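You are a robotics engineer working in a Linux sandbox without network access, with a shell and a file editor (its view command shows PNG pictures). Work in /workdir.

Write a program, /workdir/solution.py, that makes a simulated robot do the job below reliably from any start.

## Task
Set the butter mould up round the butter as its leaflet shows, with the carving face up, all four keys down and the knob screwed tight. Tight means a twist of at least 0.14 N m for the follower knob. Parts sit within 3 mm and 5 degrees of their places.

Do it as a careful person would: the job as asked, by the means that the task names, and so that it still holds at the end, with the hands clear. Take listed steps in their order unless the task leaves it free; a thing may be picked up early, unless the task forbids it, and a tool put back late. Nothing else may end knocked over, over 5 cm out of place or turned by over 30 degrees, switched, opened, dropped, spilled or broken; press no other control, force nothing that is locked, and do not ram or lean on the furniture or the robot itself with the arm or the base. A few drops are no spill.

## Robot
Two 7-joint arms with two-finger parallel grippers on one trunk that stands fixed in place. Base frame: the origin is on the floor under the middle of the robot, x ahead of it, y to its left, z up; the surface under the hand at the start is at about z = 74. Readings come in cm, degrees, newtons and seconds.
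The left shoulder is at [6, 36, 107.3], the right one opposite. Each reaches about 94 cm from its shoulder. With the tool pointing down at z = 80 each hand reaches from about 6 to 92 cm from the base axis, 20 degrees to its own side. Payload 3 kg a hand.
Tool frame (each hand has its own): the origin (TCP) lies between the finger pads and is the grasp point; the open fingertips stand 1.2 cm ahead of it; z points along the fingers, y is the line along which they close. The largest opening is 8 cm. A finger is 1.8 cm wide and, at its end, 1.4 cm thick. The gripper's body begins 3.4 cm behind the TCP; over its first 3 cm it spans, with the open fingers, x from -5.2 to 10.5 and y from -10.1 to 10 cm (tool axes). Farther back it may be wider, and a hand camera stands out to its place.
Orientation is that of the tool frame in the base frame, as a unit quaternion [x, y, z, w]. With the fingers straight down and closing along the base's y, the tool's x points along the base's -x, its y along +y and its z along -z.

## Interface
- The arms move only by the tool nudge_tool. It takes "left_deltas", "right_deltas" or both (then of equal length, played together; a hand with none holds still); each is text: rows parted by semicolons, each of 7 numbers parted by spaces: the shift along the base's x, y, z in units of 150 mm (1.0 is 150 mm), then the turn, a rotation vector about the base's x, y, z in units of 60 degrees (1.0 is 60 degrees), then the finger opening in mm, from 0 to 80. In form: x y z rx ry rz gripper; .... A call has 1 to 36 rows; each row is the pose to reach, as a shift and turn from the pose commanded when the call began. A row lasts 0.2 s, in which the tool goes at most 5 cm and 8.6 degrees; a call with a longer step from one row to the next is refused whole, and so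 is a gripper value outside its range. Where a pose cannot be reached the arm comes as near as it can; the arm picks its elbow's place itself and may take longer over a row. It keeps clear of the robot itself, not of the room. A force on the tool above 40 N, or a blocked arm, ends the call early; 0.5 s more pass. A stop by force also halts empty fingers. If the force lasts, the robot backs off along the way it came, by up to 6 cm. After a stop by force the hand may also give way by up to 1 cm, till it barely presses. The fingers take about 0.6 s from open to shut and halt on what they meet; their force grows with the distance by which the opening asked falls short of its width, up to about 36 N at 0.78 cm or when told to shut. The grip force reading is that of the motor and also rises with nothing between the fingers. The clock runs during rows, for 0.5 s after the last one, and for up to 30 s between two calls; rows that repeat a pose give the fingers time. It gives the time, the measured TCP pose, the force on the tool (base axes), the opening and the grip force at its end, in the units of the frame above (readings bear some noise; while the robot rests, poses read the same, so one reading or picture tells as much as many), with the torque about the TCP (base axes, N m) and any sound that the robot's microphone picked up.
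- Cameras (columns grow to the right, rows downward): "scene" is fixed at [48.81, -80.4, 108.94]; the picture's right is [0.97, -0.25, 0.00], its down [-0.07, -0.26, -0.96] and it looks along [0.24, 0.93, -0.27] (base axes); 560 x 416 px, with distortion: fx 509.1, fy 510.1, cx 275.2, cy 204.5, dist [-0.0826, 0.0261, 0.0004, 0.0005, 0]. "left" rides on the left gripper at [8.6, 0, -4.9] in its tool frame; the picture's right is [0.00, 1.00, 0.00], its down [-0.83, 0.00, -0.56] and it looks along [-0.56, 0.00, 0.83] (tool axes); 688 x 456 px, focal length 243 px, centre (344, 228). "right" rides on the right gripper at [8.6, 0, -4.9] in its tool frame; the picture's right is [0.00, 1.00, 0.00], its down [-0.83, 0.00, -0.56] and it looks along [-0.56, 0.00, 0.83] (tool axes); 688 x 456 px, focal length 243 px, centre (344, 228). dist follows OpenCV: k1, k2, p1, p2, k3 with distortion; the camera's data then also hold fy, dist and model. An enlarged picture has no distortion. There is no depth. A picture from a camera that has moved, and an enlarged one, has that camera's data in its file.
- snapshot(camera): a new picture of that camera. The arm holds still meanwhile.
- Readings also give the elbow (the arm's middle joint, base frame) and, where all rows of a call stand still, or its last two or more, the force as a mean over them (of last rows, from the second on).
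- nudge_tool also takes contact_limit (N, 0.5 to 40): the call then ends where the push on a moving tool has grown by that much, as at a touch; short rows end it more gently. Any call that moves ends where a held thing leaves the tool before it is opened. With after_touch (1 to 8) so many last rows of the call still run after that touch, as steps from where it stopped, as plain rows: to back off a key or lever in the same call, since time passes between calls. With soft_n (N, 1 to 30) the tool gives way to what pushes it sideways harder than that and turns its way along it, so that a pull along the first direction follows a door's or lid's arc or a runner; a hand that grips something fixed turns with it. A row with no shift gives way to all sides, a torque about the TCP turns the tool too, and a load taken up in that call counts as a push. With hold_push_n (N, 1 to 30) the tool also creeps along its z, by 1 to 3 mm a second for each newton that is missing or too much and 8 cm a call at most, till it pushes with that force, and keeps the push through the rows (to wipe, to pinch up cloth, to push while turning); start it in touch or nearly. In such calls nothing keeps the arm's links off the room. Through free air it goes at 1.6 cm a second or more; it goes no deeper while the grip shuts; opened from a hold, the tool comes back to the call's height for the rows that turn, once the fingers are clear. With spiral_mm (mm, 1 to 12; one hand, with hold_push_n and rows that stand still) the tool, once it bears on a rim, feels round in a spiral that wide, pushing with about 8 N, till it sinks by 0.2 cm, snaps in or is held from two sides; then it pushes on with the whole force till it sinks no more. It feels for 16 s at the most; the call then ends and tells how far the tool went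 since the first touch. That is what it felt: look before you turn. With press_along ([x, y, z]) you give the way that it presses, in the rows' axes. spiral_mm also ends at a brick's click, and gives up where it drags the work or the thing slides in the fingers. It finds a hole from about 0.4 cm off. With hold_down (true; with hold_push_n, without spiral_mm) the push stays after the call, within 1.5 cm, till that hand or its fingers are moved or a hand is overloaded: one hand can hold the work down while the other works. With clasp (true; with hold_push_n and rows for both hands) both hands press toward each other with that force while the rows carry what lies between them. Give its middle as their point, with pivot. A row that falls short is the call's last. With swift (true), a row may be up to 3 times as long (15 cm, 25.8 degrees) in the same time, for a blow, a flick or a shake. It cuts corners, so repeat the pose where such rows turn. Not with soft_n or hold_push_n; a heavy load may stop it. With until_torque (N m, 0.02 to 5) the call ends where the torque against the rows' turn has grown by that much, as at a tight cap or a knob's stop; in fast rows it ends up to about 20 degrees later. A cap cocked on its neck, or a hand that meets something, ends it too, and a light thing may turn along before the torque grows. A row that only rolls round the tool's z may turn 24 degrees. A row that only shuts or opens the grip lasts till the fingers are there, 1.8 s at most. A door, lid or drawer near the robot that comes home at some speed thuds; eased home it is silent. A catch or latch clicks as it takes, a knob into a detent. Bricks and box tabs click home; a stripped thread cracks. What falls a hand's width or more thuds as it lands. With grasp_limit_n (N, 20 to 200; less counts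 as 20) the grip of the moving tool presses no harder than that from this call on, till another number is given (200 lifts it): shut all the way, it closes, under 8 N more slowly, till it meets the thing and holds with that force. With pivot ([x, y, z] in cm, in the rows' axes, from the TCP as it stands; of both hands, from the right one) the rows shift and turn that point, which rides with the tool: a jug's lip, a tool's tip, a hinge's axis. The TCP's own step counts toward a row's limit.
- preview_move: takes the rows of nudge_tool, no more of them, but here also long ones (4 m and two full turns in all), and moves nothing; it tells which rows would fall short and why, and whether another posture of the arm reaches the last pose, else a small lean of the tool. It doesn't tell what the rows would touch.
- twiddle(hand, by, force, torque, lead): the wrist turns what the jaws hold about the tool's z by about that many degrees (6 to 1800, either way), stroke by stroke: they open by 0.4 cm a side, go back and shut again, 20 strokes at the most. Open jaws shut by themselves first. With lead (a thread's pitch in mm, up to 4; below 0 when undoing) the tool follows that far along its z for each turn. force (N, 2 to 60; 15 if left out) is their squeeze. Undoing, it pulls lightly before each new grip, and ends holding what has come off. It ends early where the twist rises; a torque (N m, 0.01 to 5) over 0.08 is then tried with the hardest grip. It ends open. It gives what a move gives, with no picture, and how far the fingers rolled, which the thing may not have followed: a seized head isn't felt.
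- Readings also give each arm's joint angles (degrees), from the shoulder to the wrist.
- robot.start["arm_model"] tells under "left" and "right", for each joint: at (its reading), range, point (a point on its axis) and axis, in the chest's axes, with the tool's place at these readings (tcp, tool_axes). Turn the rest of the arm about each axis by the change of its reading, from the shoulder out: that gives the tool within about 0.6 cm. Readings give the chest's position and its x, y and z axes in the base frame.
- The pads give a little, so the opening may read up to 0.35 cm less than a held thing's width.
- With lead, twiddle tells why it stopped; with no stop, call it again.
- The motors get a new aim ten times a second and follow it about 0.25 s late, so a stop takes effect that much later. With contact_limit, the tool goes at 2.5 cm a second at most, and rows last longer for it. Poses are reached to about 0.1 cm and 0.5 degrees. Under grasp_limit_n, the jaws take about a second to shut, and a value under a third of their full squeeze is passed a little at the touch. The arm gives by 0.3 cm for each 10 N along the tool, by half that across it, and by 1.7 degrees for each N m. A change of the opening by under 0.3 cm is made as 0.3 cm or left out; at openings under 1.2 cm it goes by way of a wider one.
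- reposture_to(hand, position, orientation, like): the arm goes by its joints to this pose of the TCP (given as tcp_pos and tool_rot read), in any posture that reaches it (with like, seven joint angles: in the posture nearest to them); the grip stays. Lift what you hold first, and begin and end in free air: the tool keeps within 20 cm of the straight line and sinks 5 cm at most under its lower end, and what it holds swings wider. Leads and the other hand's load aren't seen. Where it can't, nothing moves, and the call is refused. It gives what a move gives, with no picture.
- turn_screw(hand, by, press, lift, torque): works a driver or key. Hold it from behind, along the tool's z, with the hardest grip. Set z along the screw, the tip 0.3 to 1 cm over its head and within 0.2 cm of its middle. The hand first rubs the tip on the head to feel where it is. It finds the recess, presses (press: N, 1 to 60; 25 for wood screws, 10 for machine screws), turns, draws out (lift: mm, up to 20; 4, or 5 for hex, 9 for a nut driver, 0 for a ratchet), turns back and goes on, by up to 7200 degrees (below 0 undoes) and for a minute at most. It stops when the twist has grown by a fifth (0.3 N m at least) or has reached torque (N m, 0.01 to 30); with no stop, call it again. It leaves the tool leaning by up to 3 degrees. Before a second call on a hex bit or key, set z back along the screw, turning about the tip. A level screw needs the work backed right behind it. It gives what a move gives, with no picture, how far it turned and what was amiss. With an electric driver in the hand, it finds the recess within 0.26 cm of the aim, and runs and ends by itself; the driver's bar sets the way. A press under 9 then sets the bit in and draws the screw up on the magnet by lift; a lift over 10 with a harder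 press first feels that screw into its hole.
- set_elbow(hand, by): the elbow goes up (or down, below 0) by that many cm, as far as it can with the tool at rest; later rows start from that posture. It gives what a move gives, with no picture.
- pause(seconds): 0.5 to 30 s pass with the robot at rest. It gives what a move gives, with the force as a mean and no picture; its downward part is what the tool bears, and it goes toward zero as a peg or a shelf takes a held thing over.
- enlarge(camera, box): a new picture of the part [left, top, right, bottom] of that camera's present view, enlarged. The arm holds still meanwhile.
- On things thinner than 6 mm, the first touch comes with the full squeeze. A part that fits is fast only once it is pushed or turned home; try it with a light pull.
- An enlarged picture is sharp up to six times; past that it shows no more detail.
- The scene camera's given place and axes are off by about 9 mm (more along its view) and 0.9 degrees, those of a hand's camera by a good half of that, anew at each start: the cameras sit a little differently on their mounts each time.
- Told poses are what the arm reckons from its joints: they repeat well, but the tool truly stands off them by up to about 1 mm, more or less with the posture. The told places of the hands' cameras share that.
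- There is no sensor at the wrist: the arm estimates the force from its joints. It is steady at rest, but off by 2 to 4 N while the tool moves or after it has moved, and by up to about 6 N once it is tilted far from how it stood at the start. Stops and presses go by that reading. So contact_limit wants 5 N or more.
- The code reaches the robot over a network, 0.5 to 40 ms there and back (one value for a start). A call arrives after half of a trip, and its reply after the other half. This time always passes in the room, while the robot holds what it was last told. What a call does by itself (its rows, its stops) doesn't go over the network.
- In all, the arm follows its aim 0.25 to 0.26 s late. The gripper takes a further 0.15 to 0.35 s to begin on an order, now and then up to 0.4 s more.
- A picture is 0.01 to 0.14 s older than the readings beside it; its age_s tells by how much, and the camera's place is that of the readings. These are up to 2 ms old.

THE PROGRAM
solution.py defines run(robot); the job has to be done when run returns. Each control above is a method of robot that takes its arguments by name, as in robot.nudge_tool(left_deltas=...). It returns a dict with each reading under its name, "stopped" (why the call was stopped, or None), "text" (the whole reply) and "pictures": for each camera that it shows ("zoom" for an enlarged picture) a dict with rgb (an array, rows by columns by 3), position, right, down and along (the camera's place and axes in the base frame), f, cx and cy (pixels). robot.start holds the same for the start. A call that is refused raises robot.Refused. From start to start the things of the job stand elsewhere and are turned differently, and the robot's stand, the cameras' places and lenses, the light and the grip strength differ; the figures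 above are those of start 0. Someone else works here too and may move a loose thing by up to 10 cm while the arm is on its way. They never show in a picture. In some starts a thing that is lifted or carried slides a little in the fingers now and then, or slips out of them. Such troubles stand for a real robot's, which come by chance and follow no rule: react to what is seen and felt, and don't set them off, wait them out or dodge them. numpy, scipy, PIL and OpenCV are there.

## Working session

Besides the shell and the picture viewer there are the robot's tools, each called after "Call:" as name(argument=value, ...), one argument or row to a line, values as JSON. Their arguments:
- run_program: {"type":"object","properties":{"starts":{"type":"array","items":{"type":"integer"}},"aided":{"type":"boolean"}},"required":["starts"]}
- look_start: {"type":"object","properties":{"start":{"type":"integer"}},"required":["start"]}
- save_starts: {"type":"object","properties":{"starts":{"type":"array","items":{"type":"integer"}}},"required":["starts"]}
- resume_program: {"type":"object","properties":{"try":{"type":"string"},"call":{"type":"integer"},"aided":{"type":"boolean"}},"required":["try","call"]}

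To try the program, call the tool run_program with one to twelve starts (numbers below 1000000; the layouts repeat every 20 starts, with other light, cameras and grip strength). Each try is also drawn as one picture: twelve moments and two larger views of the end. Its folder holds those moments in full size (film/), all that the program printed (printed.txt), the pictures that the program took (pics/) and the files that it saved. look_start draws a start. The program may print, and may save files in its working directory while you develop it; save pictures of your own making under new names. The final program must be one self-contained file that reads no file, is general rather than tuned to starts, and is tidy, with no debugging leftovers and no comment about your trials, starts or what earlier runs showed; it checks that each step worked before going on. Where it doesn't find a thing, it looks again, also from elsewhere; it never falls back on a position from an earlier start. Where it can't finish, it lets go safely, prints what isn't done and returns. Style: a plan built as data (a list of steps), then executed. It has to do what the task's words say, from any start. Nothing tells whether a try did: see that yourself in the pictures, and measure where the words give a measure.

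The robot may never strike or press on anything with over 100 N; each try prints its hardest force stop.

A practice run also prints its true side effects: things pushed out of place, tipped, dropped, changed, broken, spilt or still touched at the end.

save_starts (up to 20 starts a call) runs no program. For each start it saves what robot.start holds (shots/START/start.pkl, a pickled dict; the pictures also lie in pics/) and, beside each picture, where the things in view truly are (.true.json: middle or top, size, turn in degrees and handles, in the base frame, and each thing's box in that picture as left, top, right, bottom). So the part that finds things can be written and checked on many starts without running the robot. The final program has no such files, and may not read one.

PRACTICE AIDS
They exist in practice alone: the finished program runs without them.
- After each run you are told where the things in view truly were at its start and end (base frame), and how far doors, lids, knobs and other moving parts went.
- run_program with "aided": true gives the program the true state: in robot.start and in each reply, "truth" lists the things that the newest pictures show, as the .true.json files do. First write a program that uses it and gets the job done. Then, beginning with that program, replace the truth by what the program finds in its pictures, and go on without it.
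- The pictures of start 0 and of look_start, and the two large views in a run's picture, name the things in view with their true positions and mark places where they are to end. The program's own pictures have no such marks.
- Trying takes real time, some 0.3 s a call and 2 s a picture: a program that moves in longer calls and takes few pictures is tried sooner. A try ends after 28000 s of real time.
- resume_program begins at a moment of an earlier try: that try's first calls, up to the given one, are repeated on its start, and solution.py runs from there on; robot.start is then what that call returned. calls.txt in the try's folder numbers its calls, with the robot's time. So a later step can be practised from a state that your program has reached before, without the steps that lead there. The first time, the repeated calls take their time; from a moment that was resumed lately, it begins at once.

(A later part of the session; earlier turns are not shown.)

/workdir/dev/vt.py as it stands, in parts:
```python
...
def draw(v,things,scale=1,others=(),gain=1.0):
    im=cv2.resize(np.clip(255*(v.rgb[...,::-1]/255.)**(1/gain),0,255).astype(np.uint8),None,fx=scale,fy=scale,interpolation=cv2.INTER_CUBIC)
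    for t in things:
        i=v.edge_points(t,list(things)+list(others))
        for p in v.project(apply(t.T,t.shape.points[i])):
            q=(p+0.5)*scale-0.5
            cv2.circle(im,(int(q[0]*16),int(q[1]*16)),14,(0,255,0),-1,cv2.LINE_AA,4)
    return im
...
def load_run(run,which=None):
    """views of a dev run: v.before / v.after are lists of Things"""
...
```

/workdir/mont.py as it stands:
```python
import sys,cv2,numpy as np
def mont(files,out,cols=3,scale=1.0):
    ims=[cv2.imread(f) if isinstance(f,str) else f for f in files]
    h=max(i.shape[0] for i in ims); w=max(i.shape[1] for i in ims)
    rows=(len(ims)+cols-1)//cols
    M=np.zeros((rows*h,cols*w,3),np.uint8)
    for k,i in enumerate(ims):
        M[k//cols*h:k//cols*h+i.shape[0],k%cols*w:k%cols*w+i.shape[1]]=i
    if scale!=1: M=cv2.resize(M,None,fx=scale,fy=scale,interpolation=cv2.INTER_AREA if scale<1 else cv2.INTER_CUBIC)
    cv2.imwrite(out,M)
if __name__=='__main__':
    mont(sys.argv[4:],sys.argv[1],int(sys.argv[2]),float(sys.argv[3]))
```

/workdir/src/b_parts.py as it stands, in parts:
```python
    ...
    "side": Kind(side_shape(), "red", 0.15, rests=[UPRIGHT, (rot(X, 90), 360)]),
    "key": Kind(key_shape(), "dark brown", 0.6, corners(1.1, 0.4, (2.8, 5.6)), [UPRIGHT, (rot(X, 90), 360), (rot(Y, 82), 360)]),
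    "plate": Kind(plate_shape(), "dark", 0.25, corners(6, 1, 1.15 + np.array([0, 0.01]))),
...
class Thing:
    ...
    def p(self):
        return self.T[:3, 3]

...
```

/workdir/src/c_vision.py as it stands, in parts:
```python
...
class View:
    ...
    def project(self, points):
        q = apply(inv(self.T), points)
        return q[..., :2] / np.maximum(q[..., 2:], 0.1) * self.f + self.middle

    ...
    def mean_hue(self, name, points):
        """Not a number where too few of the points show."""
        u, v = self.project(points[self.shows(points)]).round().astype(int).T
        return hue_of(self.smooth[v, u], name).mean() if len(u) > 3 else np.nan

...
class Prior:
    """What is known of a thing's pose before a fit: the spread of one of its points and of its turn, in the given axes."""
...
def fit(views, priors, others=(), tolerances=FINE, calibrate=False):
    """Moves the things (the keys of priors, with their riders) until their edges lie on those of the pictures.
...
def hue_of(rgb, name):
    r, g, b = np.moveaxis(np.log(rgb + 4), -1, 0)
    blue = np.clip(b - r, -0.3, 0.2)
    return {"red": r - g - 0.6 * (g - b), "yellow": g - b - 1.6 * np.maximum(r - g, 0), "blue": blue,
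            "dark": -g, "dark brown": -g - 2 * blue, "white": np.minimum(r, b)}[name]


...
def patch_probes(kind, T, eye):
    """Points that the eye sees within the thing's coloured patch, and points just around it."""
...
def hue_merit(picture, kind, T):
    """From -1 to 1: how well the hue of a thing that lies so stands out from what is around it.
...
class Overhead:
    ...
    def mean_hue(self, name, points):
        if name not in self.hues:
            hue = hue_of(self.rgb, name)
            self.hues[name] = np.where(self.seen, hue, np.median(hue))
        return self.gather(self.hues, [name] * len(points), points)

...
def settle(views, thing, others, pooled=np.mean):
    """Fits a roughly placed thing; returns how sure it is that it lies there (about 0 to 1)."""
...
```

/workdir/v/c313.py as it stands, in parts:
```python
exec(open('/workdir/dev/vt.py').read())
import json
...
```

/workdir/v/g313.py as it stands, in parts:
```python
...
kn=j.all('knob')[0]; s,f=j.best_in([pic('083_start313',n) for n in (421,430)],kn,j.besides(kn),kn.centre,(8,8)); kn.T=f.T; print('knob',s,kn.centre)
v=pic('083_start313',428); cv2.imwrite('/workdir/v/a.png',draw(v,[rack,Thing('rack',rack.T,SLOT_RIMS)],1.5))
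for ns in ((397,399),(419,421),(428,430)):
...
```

Call:
run_program(
  starts=[313,316,331],
)

```text
start 313: the program ran to its end; ended at 1299 s after 493 calls; force stops 0; side effects: none; picture: runs/084_start313/film.png
truly, at the start (base frame, cm): mould sole middle [63.1, 7.2, 75.4], turned -3.0 degrees; mould end middle [60.0, 42.7, 78.5], turned -86.0 degrees; mould side middle [72.6, 34.5, 78.0], turned -86.0 degrees; mould end middle [60.4, 36.7, 78.5], turned -86.0 degrees; mould side middle [78.1, 34.9, 78.0], turned -86.0 degrees; mould key middle [66.4, 30.6, 77.2], turned -86.0 degrees; mould key middle [66.8, 24.6, 77.2], turned -86.0 degrees; mould key middle [61.4, 30.3, 77.2], turned -86.0 degrees; mould key middle [61.8, 24.3, 77.2], turned -86.0 degrees; carved print plate middle [67.3, -26.5, 75.8], turned 92.0 degrees; butter block middle [81.4, -23.0, 77.2], turned 160.0 degrees; mould follower middle [52.7, -17.6, 76.8], turned -41.0 degrees; follower knob middle [44.8, 22.3, 75.7], turned -156.0 degrees; mould rack middle [66.1, 34.1, 74.9], turned -86.0 degrees; mould parts board middle [66.0, -21.0, 74.6], turned -90.0 degrees; striped shirt middle [67.2, 59.6, 77.0], its own corners (two of the hem, then the upper outer ends) [[68.3, 56.4, 74.9], [69.0, 59.0, 74.1], [75.8, 65.4, 74.1], [57.2, 56.9, 74.2]], the middle of its top edge [65.5, 63.9, 74.2], 21% lying open
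truly, at the end (base frame, cm): mould sole middle [63.1, 7.2, 75.4], turned -3.0 degrees; mould end middle [55.2, 7.7, 79.5], turned -3.0 degrees; mould side middle [63.3, 11.1, 80.0], turned -4.0 degrees; mould end middle [71.0, 6.8, 79.5], turned -3.0 degrees; mould side middle [62.8, 3.5, 80.0], turned -4.0 degrees; mould key middle [55.0, 2.8, 82.0], turned -3.0 degrees; mould key middle [55.5, 12.6, 82.0], turned -4.0 degrees; mould key middle [70.7, 1.9, 82.0], turned -4.0 degrees; mould key middle [71.3, 11.7, 82.0], turned -3.0 degrees; carved print plate middle [63.2, 7.2, 77.1], turned -3.0 degrees; butter block middle [63.1, 7.3, 79.8], turned -3.0 degrees; mould follower middle [63.2, 7.3, 83.5], turned 177.0 degrees; follower knob middle [63.2, 7.3, 86.7], turned 174.0 degrees; mould rack middle [66.1, 34.1, 74.9], turned -86.0 degrees; striped shirt middle [67.2, 59.6, 77.0], its own corners (two of the hem, then the upper outer ends) [[68.3, 56.4, 74.9], [69.0, 59.0, 74.1], [75.8, 65.4, 74.1], [57.2, 56.9, 74.2]], the middle of its top edge [65.5, 63.9, 74.2], 21% lying open; mould parts board middle [66.0, -21.0, 74.6], turned -90.0 degrees
fit part butter 0: injected butter
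fit part key 3: injected key
fit part follower 0: injected follower
The mould is set up.

start 316: the program ran to its end; ended at 1405 s after 564 calls; force stops 7, the hardest at 55 N; side effects: none; picture: runs/084_start316/film.png
truly, at the start (base frame, cm): mould sole middle [72.2, -6.3, 75.4], turned -82.0 degrees; mould end middle [67.3, 30.8, 78.5], turned -92.0 degrees; mould side middle [79.0, 21.4, 78.0], turned -92.0 degrees; mould end middle [67.1, 24.8, 78.5], turned -92.0 degrees; mould side middle [84.5, 21.2, 78.0], turned -92.0 degrees; mould key middle [72.4, 18.1, 77.2], turned -92.0 degrees; mould key middle [72.2, 12.1, 77.2], turned -92.0 degrees; mould key middle [67.4, 18.3, 77.2], turned -92.0 degrees; mould key middle [67.2, 12.3, 77.2], turned -92.0 degrees; carved print plate middle [69.4, -28.2, 75.8], turned 82.0 degrees; butter block middle [84.0, -40.4, 77.3], turned -92.0 degrees; mould follower middle [55.0, -33.6, 76.6], turned 71.0 degrees; follower knob middle [61.3, 15.5, 78.0], turned -92.0 degrees; mould rack middle [72.5, 21.6, 74.9], turned -92.0 degrees; mould parts board middle [71.0, -31.0, 74.6], turned -90.0 degrees; striped shirt middle [72.2, 49.6, 77.0], its own corners (two of the hem, then the upper outer ends) [[73.3, 46.4, 74.9], [74.0, 49.0, 74.1], [80.8, 55.4, 74.1], [62.2, 46.9, 74.2]], the middle of its top edge [70.5, 53.9, 74.2], 21% lying open
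truly, at the end (base frame, cm): mould sole middle [59.5, -6.3, 75.4], turned -82.0 degrees; mould end middle [58.4, 1.5, 79.5], turned 99.0 degrees; mould side middle [63.2, -5.6, 80.0], turned -82.0 degrees; mould end middle [60.6, -14.1, 79.5], turned -81.0 degrees; mould side middle [55.8, -6.9, 80.0], turned -82.0 degrees; mould key middle [71.3, -7.7, 75.7], turned -82.0 degrees; mould key middle [63.3, 2.3, 82.0], turned -83.0 degrees; mould key middle [55.8, -14.8, 82.0], turned 98.0 degrees; mould key middle [65.5, -13.3, 82.0], turned -81.0 degrees; butter block middle [59.4, -6.4, 79.8], turned -82.0 degrees; mould follower middle [54.9, -33.5, 76.6], turned 72.0 degrees; follower knob middle [61.4, 15.5, 78.0], turned -92.0 degrees; striped shirt middle [72.2, 49.6, 77.0], its own corners (two of the hem, then the upper outer ends) [[73.3, 46.4, 74.9], [74.0, 49.0, 74.1], [80.8, 55.4, 74.1], [62.2, 46.9, 74.2]], the middle of its top edge [70.5, 53.9, 74.2], 21% lying open; mould parts board middle [71.0, -31.0, 74.6], turned -90.0 degrees; mould rack middle [72.7, 21.6, 74.9], turned -92.0 degrees
fit part butter 0: injected butter
fit part key 3: injected key
fit part key 3: the left hand stopped in row 14 (left hand): the force on the tool passed its limit at 40 N (the readings are from after the stop); the commanded pose is now the measured one
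fit part key 3: the left hand stopped in row 10 (left hand): the force on the tool passed its limit at 53 N (the readings are from after the stop); the commanded pose is now the measured one
fit part key 3: the left hand stopped in row 7 (left hand): the force on the tool passed its limit at 40 N (the readings are from after the stop); the commanded pose is now the measured one
fit part key 3: the left hand stopped in row 7 (left hand): the force on the tool passed its limit at 40 N (the readings are from after the stop); the commanded pose is now the measured one
fit part key 3: the left hand stopped in row 10 (left hand): the force on the tool passed its limit at 55 N (the readings are from after the stop); the commanded pose is now the measured one
fit part key 3: the left hand stopped in row 7 (left hand): the force on the tool passed its limit at 40 N (the readings are from after the stop); the commanded pose is now the measured one
Not done: fit part key 3; fit part follower 0; fit part knob 0; check mould

start 331: the program ran to its end; ended at 1329 s after 589 calls; force stops 0; side effects: none; picture: runs/084_start331/film.png
truly, at the start (base frame, cm): mould sole middle [75.0, -15.6, 75.4], turned -2.0 degrees; mould end middle [73.0, 25.5, 78.5], turned -99.0 degrees; mould side middle [83.5, 14.8, 78.0], turned -99.0 degrees; mould end middle [72.1, 19.6, 78.5], turned -99.0 degrees; mould side middle [88.9, 14.0, 78.0], turned -99.0 degrees; mould key middle [76.5, 12.3, 77.2], turned -99.0 degrees; mould key middle [75.6, 6.4, 77.2], turned -99.0 degrees; mould key middle [71.6, 13.1, 77.2], turned -99.0 degrees; mould key middle [70.7, 7.2, 77.2], turned -99.0 degrees; carved print plate middle [76.0, -36.0, 75.8], turned -90.0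 degrees; butter block middle [88.5, -35.9, 77.4], turned 45.0 degrees; mould follower middle [57.6, -41.0, 76.4], turned 55.0 degrees; follower knob middle [58.4, 10.4, 75.7], turned 152.0 degrees; mould parts board middle [76.0, -36.0, 74.6], turned -90.0 degrees; mould rack middle [77.1, 15.8, 74.9], turned -99.0 degrees
truly, at the end (base frame, cm): mould sole middle [57.7, -9.8, 75.4], turned -1.0 degrees; mould end middle [49.8, -9.6, 79.5], turned -1.0 degrees; mould side middle [57.8, -6.0, 80.0], turned -1.0 degrees; mould end middle [65.6, -10.0, 79.5], turned -2.0 degrees; mould side middle [57.6, -13.6, 80.0], turned 178.0 degrees; mould key middle [49.7, -14.6, 82.0], turned -2.0 degrees; mould key middle [49.9, -4.7, 82.0], turned -1.0 degrees; mould key middle [65.5, -15.0, 82.0], turned -2.0 degrees; mould key middle [65.7, -5.1, 82.0], turned -1.0 degrees; butter block middle [57.7, -9.8, 79.8], turned -1.0 degrees; mould follower middle [57.8, -9.8, 83.5], turned 0.0 degrees; follower knob middle [57.8, -9.8, 86.7], turned -40.0 degrees; striped shirt middle [77.2, 44.6, 77.0], its own corners (two of the hem, then the upper outer ends) [[78.3, 41.4, 74.9], [79.0, 44.0, 74.1], [85.8, 50.4, 74.1], [67.2, 41.8, 74.2]], the middle of its top edge [75.5, 48.9, 74.2], 21% lying open; mould parts board middle [76.0, -36.0, 74.6], turned -90.0 degrees
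fit part end 1: the end has slipped out
fit part butter 0: injected butter
fit part key 3: injected key
fit part follower 0: injected follower
The mould is set up.
```

```bash
cd /workdir; cat v/mc_key.txt; pgrep -fa mc_key; grep -n -A48 "INJECT drop key" runs/084_start316/log.txt | cut -c1-230
```

```text
edge [13.9 12.   1.3] [ 1.  -0.1  0.1] w5.6 1s
lean [ 3.7 12.5  1.5] [ 0.6 -0.7  0.3] NONE drag [ 2.8 -2.8  0. ] 15s
edge [ 4.2 13.4  1.3] [0.9 0.4 0.1] w5.6 1s
flat [-8.5 11.   0.6] [1.  0.2 0. ] NONE drag [-7.  0.  0.] 73s
edge [12.6 13.1  1.3] [-0.5 -0.9  0.1] NONE drag [ 2.8 -2.8  0. ] 20s
edge [-3.7  7.5  3.9] [0.5 0.9 0.1] w0.8 7s
edge [-9.6  8.3  3.9] [-0.4 -0.9  0.1] w0.8 1s
lean [ 6.8 11.2  2. ] [ 0.6  0.7 -0.4] w2.2 6s
flat [ 4.  12.9  0.6] [-0.7 -0.7  0. ] NONE drag [4. 0. 0.] 97s
flat [ 8.7 12.4  0.6] [-1.  -0.2  0. ] w5.6 4s
edge [12.5 11.6  1.3] [-0.8 -0.6  0.1] w0.8 1s
edge [-10.5  14.6   2.9] [-1.  -0.2  0.1] w0.8 3s
edge [-9.4  8.3  3.9] [-0.1 -1.   0.1] w0.8 1s
flat [10.2  8.3  3.2] [ 1.  -0.1  0. ] w5.6 4s
edge [-3.1 14.3  2.9] [-0.4  0.9  0.1] w0.8 1s
edge [7.8 7.9 3.9] [ 1.  -0.1  0.1] w5.6 3s
flat [-3.6  8.2  3.2] [-0.8  0.6  0. ] NONE drag [0. 4. 0.] 164s
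flat [10.5 10.7  0.6] [1.  0.1 0. ] w5.6 2s
edge [-1.6  8.1  3.9] [1.  0.2 0.1] w5.6 4s
lean [ 0.9 10.7  1.5] [-0.9 -0.1  0.3] NONE drag [-3.7  1.5  0. ] 33s
edge [-11.5   8.    3.9] [1.  0.1 0.1] w0.8 4s
lean [-14.    8.7   1.7] [-0.6  0.7 -0.4] w2.2 3s
edge [-14.4  13.1   1.3] [-0.4  0.9  0.1] w0.8 0s
edge [-11.    8.2   3.9] [-0.5  0.8  0.1] w0.8 1s
edge [11.2  8.6  3.9] [-0.5  0.8  0.1] w5.6 1s
flat [-14.   12.9   0.6] [-0.7  0.7  0. ] w2.2 1s
edge [ 5.1 11.6  1.3] [ 0.9 -0.5  0.1] NONE drag [7. 0. 0.] 60s
edge [-14.3   4.7   1.3] [0.5 0.8 0.1] NONE drag [-4.  0.  0.] 26s
edge [-13.    5.8   1.3] [ 0.  -1.   0.1] NONE drag [-4.  0.  0.] 24s
flat [-7.5  8.4  3.2] [-0.7  0.7  0. ] w2.2 2s
flat [-0.   4.4  9.6] [-0.7  0.7  0. ] w0.8 0s
flat [-10.2   8.9   3.2] [-0.9  0.5  0. ] w2.2 2s
edge [4.  8.2 3.9] [-0.9  0.4  0.1] w5.6 1s
flat [14.  11.6  0.6] [ 0.7 -0.7  0. ] NONE drag [-0. -4.  0.] 18s
flat [-7.5  5.1 11.2] [-0.7  0.8  0. ] w0.8 0s
flat [-3.5 14.9  2.2] [-0.8  0.6  0. ] w5.6 1s
lean [13.4 14.6  1.7] [ 0.9  0.1 -0.4] w0.8 1s
flat [-8.7 14.9  2.2] [ 0.5 -0.8  0. ] w0.8 0s
edge [-2.4  9.2  3.6] [-0.2  1.   0.1] w0.8 6s
edge [-11.9   8.3   3.9] [0.3 0.9 0.1] w0.8 0s
edge [-7.1 11.9  1.3] [ 1.  -0.2  0.1] NONE drag [-4.  0.  0.] 26s
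lean [-1.3 13.8  2.2] [0.5 0.5 0.6] w2.2 1s
edge [-14.4   7.2   1.3] [-0.1  1.   0.1] w5.6 6s
lean [ 8.3 14.2  1.8] [-0.3  0.8  0.5] w0.8 1s
lean [ 8.8 11.4  2.1] [ 0.6 -0.5 -0.6] w0.8 4s
11 45
254:  INJECT drop key [72.89 -7.49 74.15]
255-  grip left 4.00 gap 4.06 N 0.0
256-  !! fit_part injected key
257- > recover call 398 t 745.3
258-  grip left 5.16 gap 5.15 N 0.0
259-  > relocate key@[72.55 -7.51 76.8 ]/-82/t8 [0.47,[72.91 -7.12 73.73],[v97,v98]] call 406 t 762.2
260-   best_in key 0.57 key@[ 69.99 -13.15  74.96]/-119/t80 (4s)
261-   best_in key 0.76 key@[71.23 -7.65 75.81]/-81/t56 (47s)
262-   best_in key 0.56 key@[64.81 -8.15 77.8 ]/108/t83 (7s)
263-   best_in key 0.57 key@[ 65.88 -13.19  83.41]/104/t5 (4s)
264-   best_in key 0.76 key@[71.35 -7.54 75.59]/-82/t56 (45s)
265-   best_in key 0.51 key@[64.    0.24 77.84]/164/t87 (4s)
266-   best_in key 0.91 key@[85.2   7.54 76.73]/-15/t41 (46s)
267-   best_in key 0.45 key@[68.77 51.99 74.33]/135/t85 (7s)
268-   best_in key 0.59 key@[76.27 56.38 76.64]/40/t3 (5s)
269-   best_in key 0.70 key@[66.88 61.89 75.35]/32/t70 (42s)
270-  examine [v101,v102] key@[71.27 -7.59 75.71]/-82/t56 key 64/187  (262s)
271-  > inspect call 453 t 1013.7
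272-   examine [v119,v120] sole@[59.57 -6.24 75.38]/98/t0 sol 204/277 end 149/210 end 172/228 pla 5/6 but 78/86 sid 240/283 sid 217/285 key 61/74 key 65/77 key 80/86  
273-   misfit [v119,v120] 0.11 [ 0.06  0.02  0.02 -0.07 -0.61  0.41] end 148/210  
274-   misfit [v119,v120] 0.06 [ 0.04  0.03  0.01 -0.16 -0.35  0.14] end 175/228  
275-   misfit [v119,v120] 0.18 [ 0.04  0.17 -0.07  0.16 -0.2   0.11] sid 199/241  
276-   misfit [v119,v120] 0.10 [-0.02 -0.04 -0.08  0.16 -0.16  0.09] sid 189/243  
277-   misfit [v119,v120] 0.10 [-0.12  0.06 -0.02 -0.35  1.2   0.39] key 74/86  
278-   misfit [v119,v120] 0.08 [ 0.01  0.03 -0.08  0.03  0.03 -0.06] key 64/75  
279-   misfit [v119,v120] 0.15 [ 0.06  0.14 -0.03  0.21 -0.16 -0.8 ] key 77/86  
280- > fit_part key 3 call 458 t 1034.3
281-  > relocate key@[71.27 -7.59 75.71]/-82/t56 [0.68,[73.57 -7.25 74.14],[v121,v122]] call 462 t 1044.4
282-   best_in key 0.65 key@[63.69  1.68 82.86]/99/t5 (4s)
283-   best_in key 0.80 key@[71.24 -7.63 75.79]/-81/t56 (44s)
284-   best_in key 0.65 key@[64.83 -6.33 77.86]/51/t79 (6s)
285-   best_in key 0.59 key@[ 61.63 -12.43  84.13]/-170/t7 (4s)
286-   best_in key 0.78 key@[71.28 -7.6  75.75]/-82/t56 (40s)
287-   best_in key 0.58 key@[62.8   2.95 76.76]/79/t91 (4s)
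288-   best_in key 0.67 key@[71.27 -7.58 75.69]/-81/t56 (44s)
289-   best_in key 0.59 key@[72.11 56.99 75.44]/-165/t77 (6s)
290-   best_in key 0.71 key@[70.73 56.24 76.9 ]/84/t11 (4s)
291-   best_in key 0.78 key@[89.24 62.04 75.81]/16/t65 (44s)
292-      * left [79.78 56.97 89.1 ] F [-1.6, -0.7, 1.1] gap 8.0 0.0 ['stopped in row 14 (left hand): the force on the tool passed its limit at 40 N (the readings are from after the stop)']
293-   !! relocate the left hand stopped in row 14 (left hand): the force on the tool passed its limit at 40 N (the readings are from after the stop); the commanded pose is now the measured one
294- > recover call 505 t 1281.8
295-  grip left 8.00 gap 8.00 N 0.1
296-     * left [79.55 56.88 90.69] F [-4.5, -3.6, -0.3] gap 8.0 0.0 ['stopped in row 6 (left hand): touch']
297-  > inspect call 508 t 1286.8
298-   examine [v141,v142] sole@[59.57 -6.21 75.38]/98/t0 sol 217/281 end 152/210 end 174/226 pla 5/6 but 77/86 sid 246/282 sid 225/285 key 56/74 key 68/78 key 80/86  
299-   misfit [v141,v142] 0.10 [ 0.02  0.02  0.05  0.04 -0.35  0.36] end 152/210  
300-   misfit [v141,v142] 0.05 [ 0.04 -0.02  0.05 -0.27 -0.34  0.23] end 180/229  
301-   misfit [v141,v142] 0.15 [-0.    0.14 -0.05  0.01  0.22  0.02] sid 234/269  
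302-   misfit [v141,v142] 0.08 [ 0.03 -0.05 -0.04  0.16 -0.61  0.09] sid 216/273  
```

View /workdir/runs/084_start316/film.png

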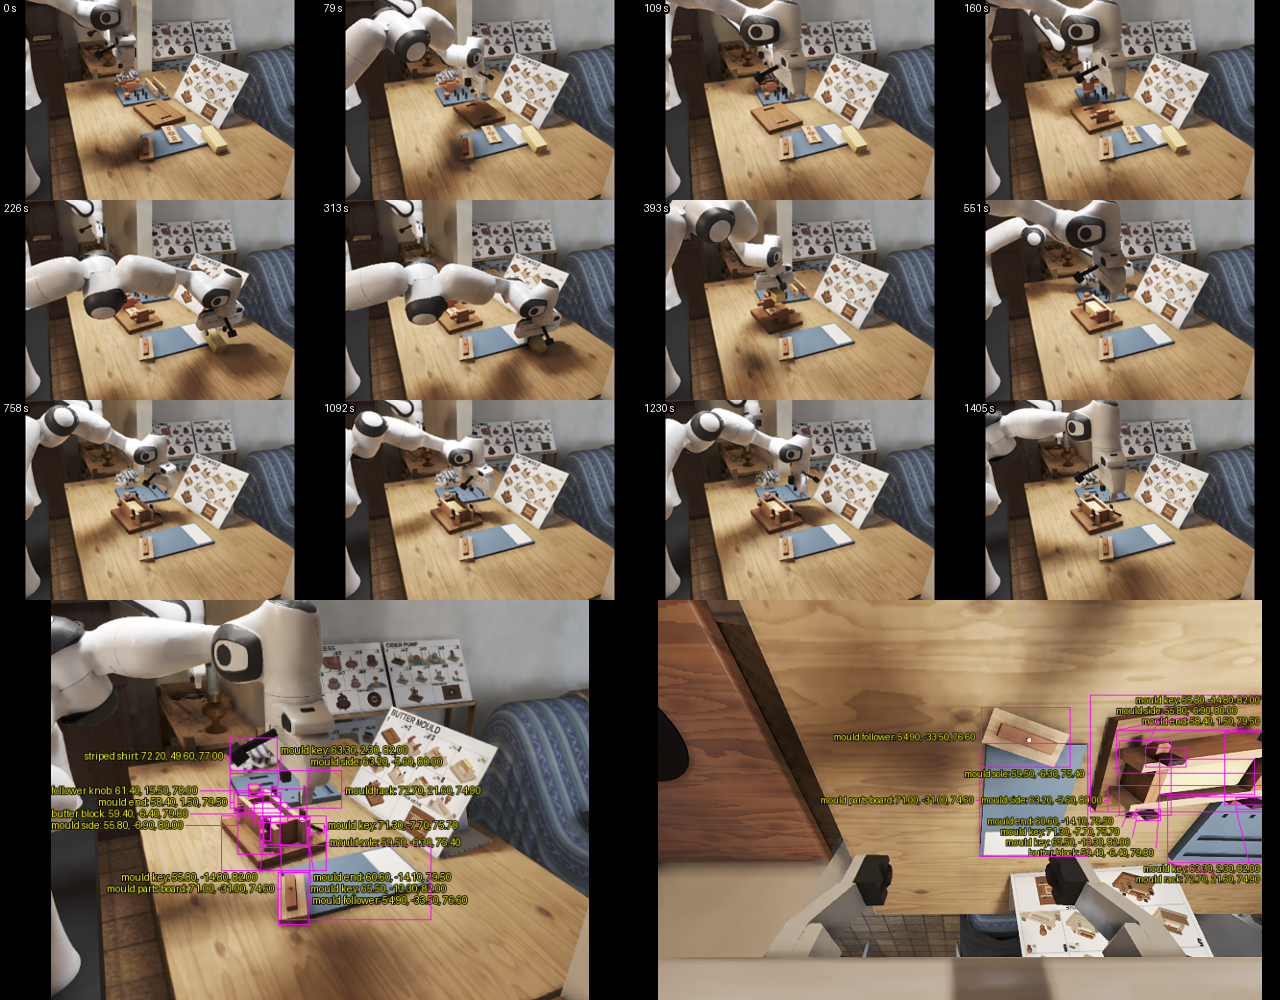

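```bash
cd /workdir; export OMP_NUM_THREADS=1 OPENBLAS_NUM_THREADS=1; cat > v/i316.py <<'E'
exec(open('/workdir/dev/vt.py').read())
V=load_run('084_start316',list(range(99,141))); th=V[121].before; key=[t for t in th if t.kind=='key' and t.p[2]<76][0]; T0=key.T; ot=[t for t in th if t is not key]
print([ (t.kind,t.p.round(1)) for t in th if t.kind=='leaflet'])
for ns in ((99,100),(101,102),(121,122),(125,126)):
    key.T=T0; vs=[V[n] for n in ns]; s=settle(vs,key,ot,np.max)
    print(ns,'%.2f'%s,[fit([v],{key:Prior(key.T,1e-3,1e-3)},ot,(0.05,))[key].round() for v in vs],[round(float(hue_merit(v,'key',key.T)),2) for v in vs])
    for v in vs:
        i,a=patch_probes('key',key.T,v.eye); u=v.project(i).round().astype(int); w=v.project(a).round().astype(int)
        print('   in',v.smooth[u[:,1],u[:,0]].mean(0).round(),'around',np.sort(hue_of(v.smooth[w[:,1],w[:,0]],'dark brown')-v.mean_hue('dark brown',i)).round(1))
key.T=T0; mont([draw(V[n],[key] if n!=121 else [],others=ot,gain=1.3) for n in (101,102,121,140)],'/workdir/v/a.png',2)
E
python3 v/i316.py; grep -h -A22 "INJECT drop key" runs/084_start313/log.txt runs/084_start331/log.txt | cut -c1-200; grep -h -A12 -E "INJECT drop (butter|follower)" runs/084_start313/log.txt | cut -c1-160
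```

```text
[('leaflet', array([ 92. , -10.2,  74.1]))]
(99, 100) 0.81 [array([70., 80.]), array([54., 86.])] [1.0, 0.62]
   in [55. 42. 36.] around [-1.2 -1.2 -1.2 -1.2 -1.1 -1.1 -1.1 -1.1 -0.9 -0.9 -0.9 -0.9 -0.8 -0.7 -0.2  0.1]
   in [37. 27. 22.] around [-1.3 -1.2 -1.2 -0.9 -0.9 -0.3 -0.3 -0.2 -0.1 -0.1 -0.1 -0.1 -0.   0.1  0.2  0.6]
(101, 102) 0.68 [array([56., 77.]), array([61., 89.])] [0.65, -0.1]
   in [32. 24. 19.] around [-0.7 -0.6 -0.6 -0.6 -0.5 -0.5 -0.5 -0.5 -0.4 -0.4 -0.2 -0.2 -0.2 -0.2 -0.1 -0.1]
   in [40. 30. 25.] around [-0.3 -0.2 -0.2 -0.2 -0.1 -0.1 -0.1 -0.   0.   0.1  0.1  0.1  0.1  0.3  0.6  0.7]
(121, 122) 0.68 [array([54., 77.]), array([60., 89.])] [0.62, 0.06]
   in [30. 22. 18.] around [-0.7 -0.6 -0.6 -0.5 -0.5 -0.5 -0.4 -0.4 -0.3 -0.3 -0.3 -0.2 -0.2 -0.2 -0.1 -0.1]
   in [37. 28. 22.] around [-0.4 -0.3 -0.2 -0.2 -0.2 -0.2 -0.1 -0.1 -0.1 -0.  -0.   0.   0.   0.3  0.4  0.5]
(125, 126) 0.65 [array([55., 77.]), array([59., 89.])] [0.56, 0.08]
   in [31. 23. 18.] around [-0.6 -0.6 -0.6 -0.5 -0.5 -0.5 -0.4 -0.4 -0.3 -0.3 -0.2 -0.1 -0.1 -0.1 -0.1 -0.1]
   in [38. 28. 23.] around [-0.4 -0.3 -0.3 -0.2 -0.2 -0.1 -0.1 -0.1 -0.1 -0.1 -0.1  0.   0.   0.3  0.3  0.4]
  INJECT drop key [66.74 20.16 74.01]
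     * left [66.77 19.48 79.26] F [-0.5, -0.5, 1.3] gap 2.16 20.7 ['stopped in row 7 (left hand): touch']
  grip left 4.00 gap 3.96 N 0.0
  !! fit_part injected key
 > recover call 295 t 543.4
  grip left 4.00 gap 3.96 N 0.0
  > relocate key@[66.74 19.75 76.8 ]/-3/t8 [0.55,[67.59 21.12 72.76],[v99,v100]] call 302 t 555.7
   best_in key 0.65 key@[66.9  21.12 74.7 ]/-91/t83 (4s)
   best_in key 0.84 key@[66.66 18.47 75.5 ]/-4/t56 (46s)
   best_in key 0.35 key@[86.33 18.33 76.85]/-94/t80 (6s)
   best_in key 0.25 key@[86.3  15.37 78.3 ]/110/t5 (4s)
   best_in key 0.68 key@[87.55 18.59 81.86]/-94/t58 (44s)
   best_in key 0.63 key@[66.71 18.39 75.31]/-2/t81 (4s)
   best_in key 0.85 key@[66.72 18.54 75.87]/1/t55 (48s)
  examine [v113,v114] key@[66.66 18.48 75.83]/-3/t55 key 158/178  (186s)
  > inspect call 332 t 728.6
   examine [v115,v116] sole@[63.11  7.28 75.38]/177/t0 sol 241/268 end 174/212 end 196/228 pla 7/7 but 82/83 sid 263/294 sid 221/253 key 88/106 key 57/58 key 60/98  
   misfit [v115,v116] 0.15 [-0.06  0.09  0.12  0.3  -0.02 -0.21] end 176/208  
   misfit [v115,v116] 0.13 [ 0.06  0.06  0.12  0.18 -0.51 -0.37] end 194/233  
   misfit [v115,v116] 0.11 [ 0.01 -0.04 -0.08 -0.2   0.89 -0.29] sid 200/243  
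   misfit [v115,v116] 0.08 [ 0.02  0.13 -0.02  1.26  0.42 -0.31] sid 212/251  
   misfit [v115,v116] 0.12 [-0.06  0.07  0.09  0.39 -0.2   0.24] key 87/104  
   misfit [v115,v116] 0.15 [-0.06  0.1   0.08 -0.13 -0.17  0.03] key 56/56  
--
  INJECT drop key [60.93  3.06 74.11]
  grip left 4.00 gap 4.03 N 0.1
  !! fit_part injected key
 > recover call 421 t 813.9
  grip left 5.13 gap 5.13 N 0.1
  > relocate key@[60.96  2.71 76.8 ]/-2/t8 [0.58,[60.97  2.94 75.  ],[v112,v113]] call 428 t 827.0
   best_in key 0.58 key@[61.08  3.79 76.58]/68/t4 (3s)
   best_in key 0.73 key@[60.79  1.83 75.81]/-5/t59 (46s)
  examine [v116,v117] key@[60.8   1.81 75.74]/-2/t58 key 150/181  (60s)
  > inspect call 436 t 880.6
   examine [v118,v119] sole@[57.57 -9.9  75.44]/179/t0 sol 233/287 end 155/194 end 190/233 pla 8/14 but 76/85 sid 229/259 sid 261/318 key 53/57 key 84/103 key 52/59  
   misfit [v118,v119] 0.04 [ 0.01  0.05 -0.01  0.33  0.15 -0.06] end 182/222  
   misfit [v118,v119] 0.03 [-0.01  0.03  0.01  0.16 -0.12 -0.05] end 191/233  
   misfit [v118,v119] 0.11 [ 0.09 -0.03 -0.05 -0.68  0.08  0.12] sid 224/253  
   misfit [v118,v119] 0.07 [-0.04  0.09 -0.03  0.53  0.14  0.01] sid 249/303  
   misfit [v118,v119] 0.07 [ 0.02  0.05  0.01 -0.05  0.13  0.02] key 52/57  
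   misfit [v118,v119] 0.06 [ 0.08 -0.05 -0.02 -0.7  -0.35  0.01] key 91/102  
   misfit [v118,v119] 0.07 [-0.06  0.06 -0.02  0.06  0.25  0.01] key 53/59  
 > fit_part key 3 call 441 t 891.8
  examine [v120,v121] key@[60.82  1.79 75.71]/-1/t57 key 153/181  
  choose_pick key@[60.82  1.79 75.71]/-1/t57 [left,G(p[0.   0.51 1.74] z[ 0.   -0.97 -0.26] y[1. 0. 0.] w0.8 r0 o3.4000000000000004)] J[ 55.01  37.31  26.7  -94.47] (8s)
  confirm v122 True key@[60.83  1.78 75.69]/-1/t57 step[ 0.02 -0.01 -0.02 -0.15 -0.72  0.4 ] key 224/264  
  confirm v123 True key@[60.83  1.79 75.71]/-1/t58 step[ 0.    0.01  0.03  0.31  0.09 -0.1 ] key 227/265  
  INJECT drop butter
  grip right 6.60 gap 6.56 N 0.0
  !! fit_part injected butter
 > recover call 129 t 255.4
  grip right 6.60 gap 6.56 N 0.0
  examine [v43,v44] butter@[63.04  7.4  79.82]/-3/t0 but 154/157  
  > inspect call 136 t 268.6
   examine [v45,v46] sole@[63.11  7.31 75.37]/177/t0 sol 318/369 end 336/407 end 337/384 pla 99/126  
   misfit [v45,v46] 0.04 [-0.03 -0.01  0.03 -0.19  0.05 -0.21] end 321/391  
   misfit [v45,v46] 0.03 [-0.01  0.01  0.02 -0.14 -0.16  0.05] end 337/384  
   misfit [v45,v46] 0.06 [ 0.03 -0.02 -0.03  0.67 -0.42 -0.15] pla 83/108  
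 > fit_part butter 0 call 140 t 275.6
  examine [v47,v48] sole@[63.12  7.27 75.4 ]/177/t0 sol 318/369 end 315/397 end 335/384 pla 98/125  
--
  INJECT drop follower
  grip right 3.40 gap 3.37 N 0.1
  !! fit_part injected follower
 > recover call 423 t 1017.1
  grip right 3.40 gap 3.37 N 0.0
  examine [v148,v149] follower@[63.12  7.12 83.7 ]/-3/t1 fol 268/315  
  > inspect call 430 t 1030.2
   examine [v150,v151] sole@[63.09  7.26 75.37]/177/t0 sol 245/274 end 155/197 end 171/195 but 1/1 sid 268/294 sid 214/242 key 85/105 key 56/57 key 69/101 key 5
   misfit [v150,v151] 0.07 [-0.08  0.03  0.04 -0.04  0.71 -0.49] end 159/196  
   misfit [v150,v151] 0.05 [ 0.05  0.05  0.02  0.13 -0.4  -0.14] end 174/195  
   misfit [v150,v151] 0.24 [ 0.08  0.07 -0.22  1.08  0.42 -0.15] sid 191/219  
   misfit [v150,v151] 0.12 [ 0.03  0.11 -0.11  1.66  0.19 -0.21] sid 206/233  
   misfit [v150,v151] 0.04 [ 0.02  0.05 -0.01  0.57 -0.2   0.01] key 84/103  
```

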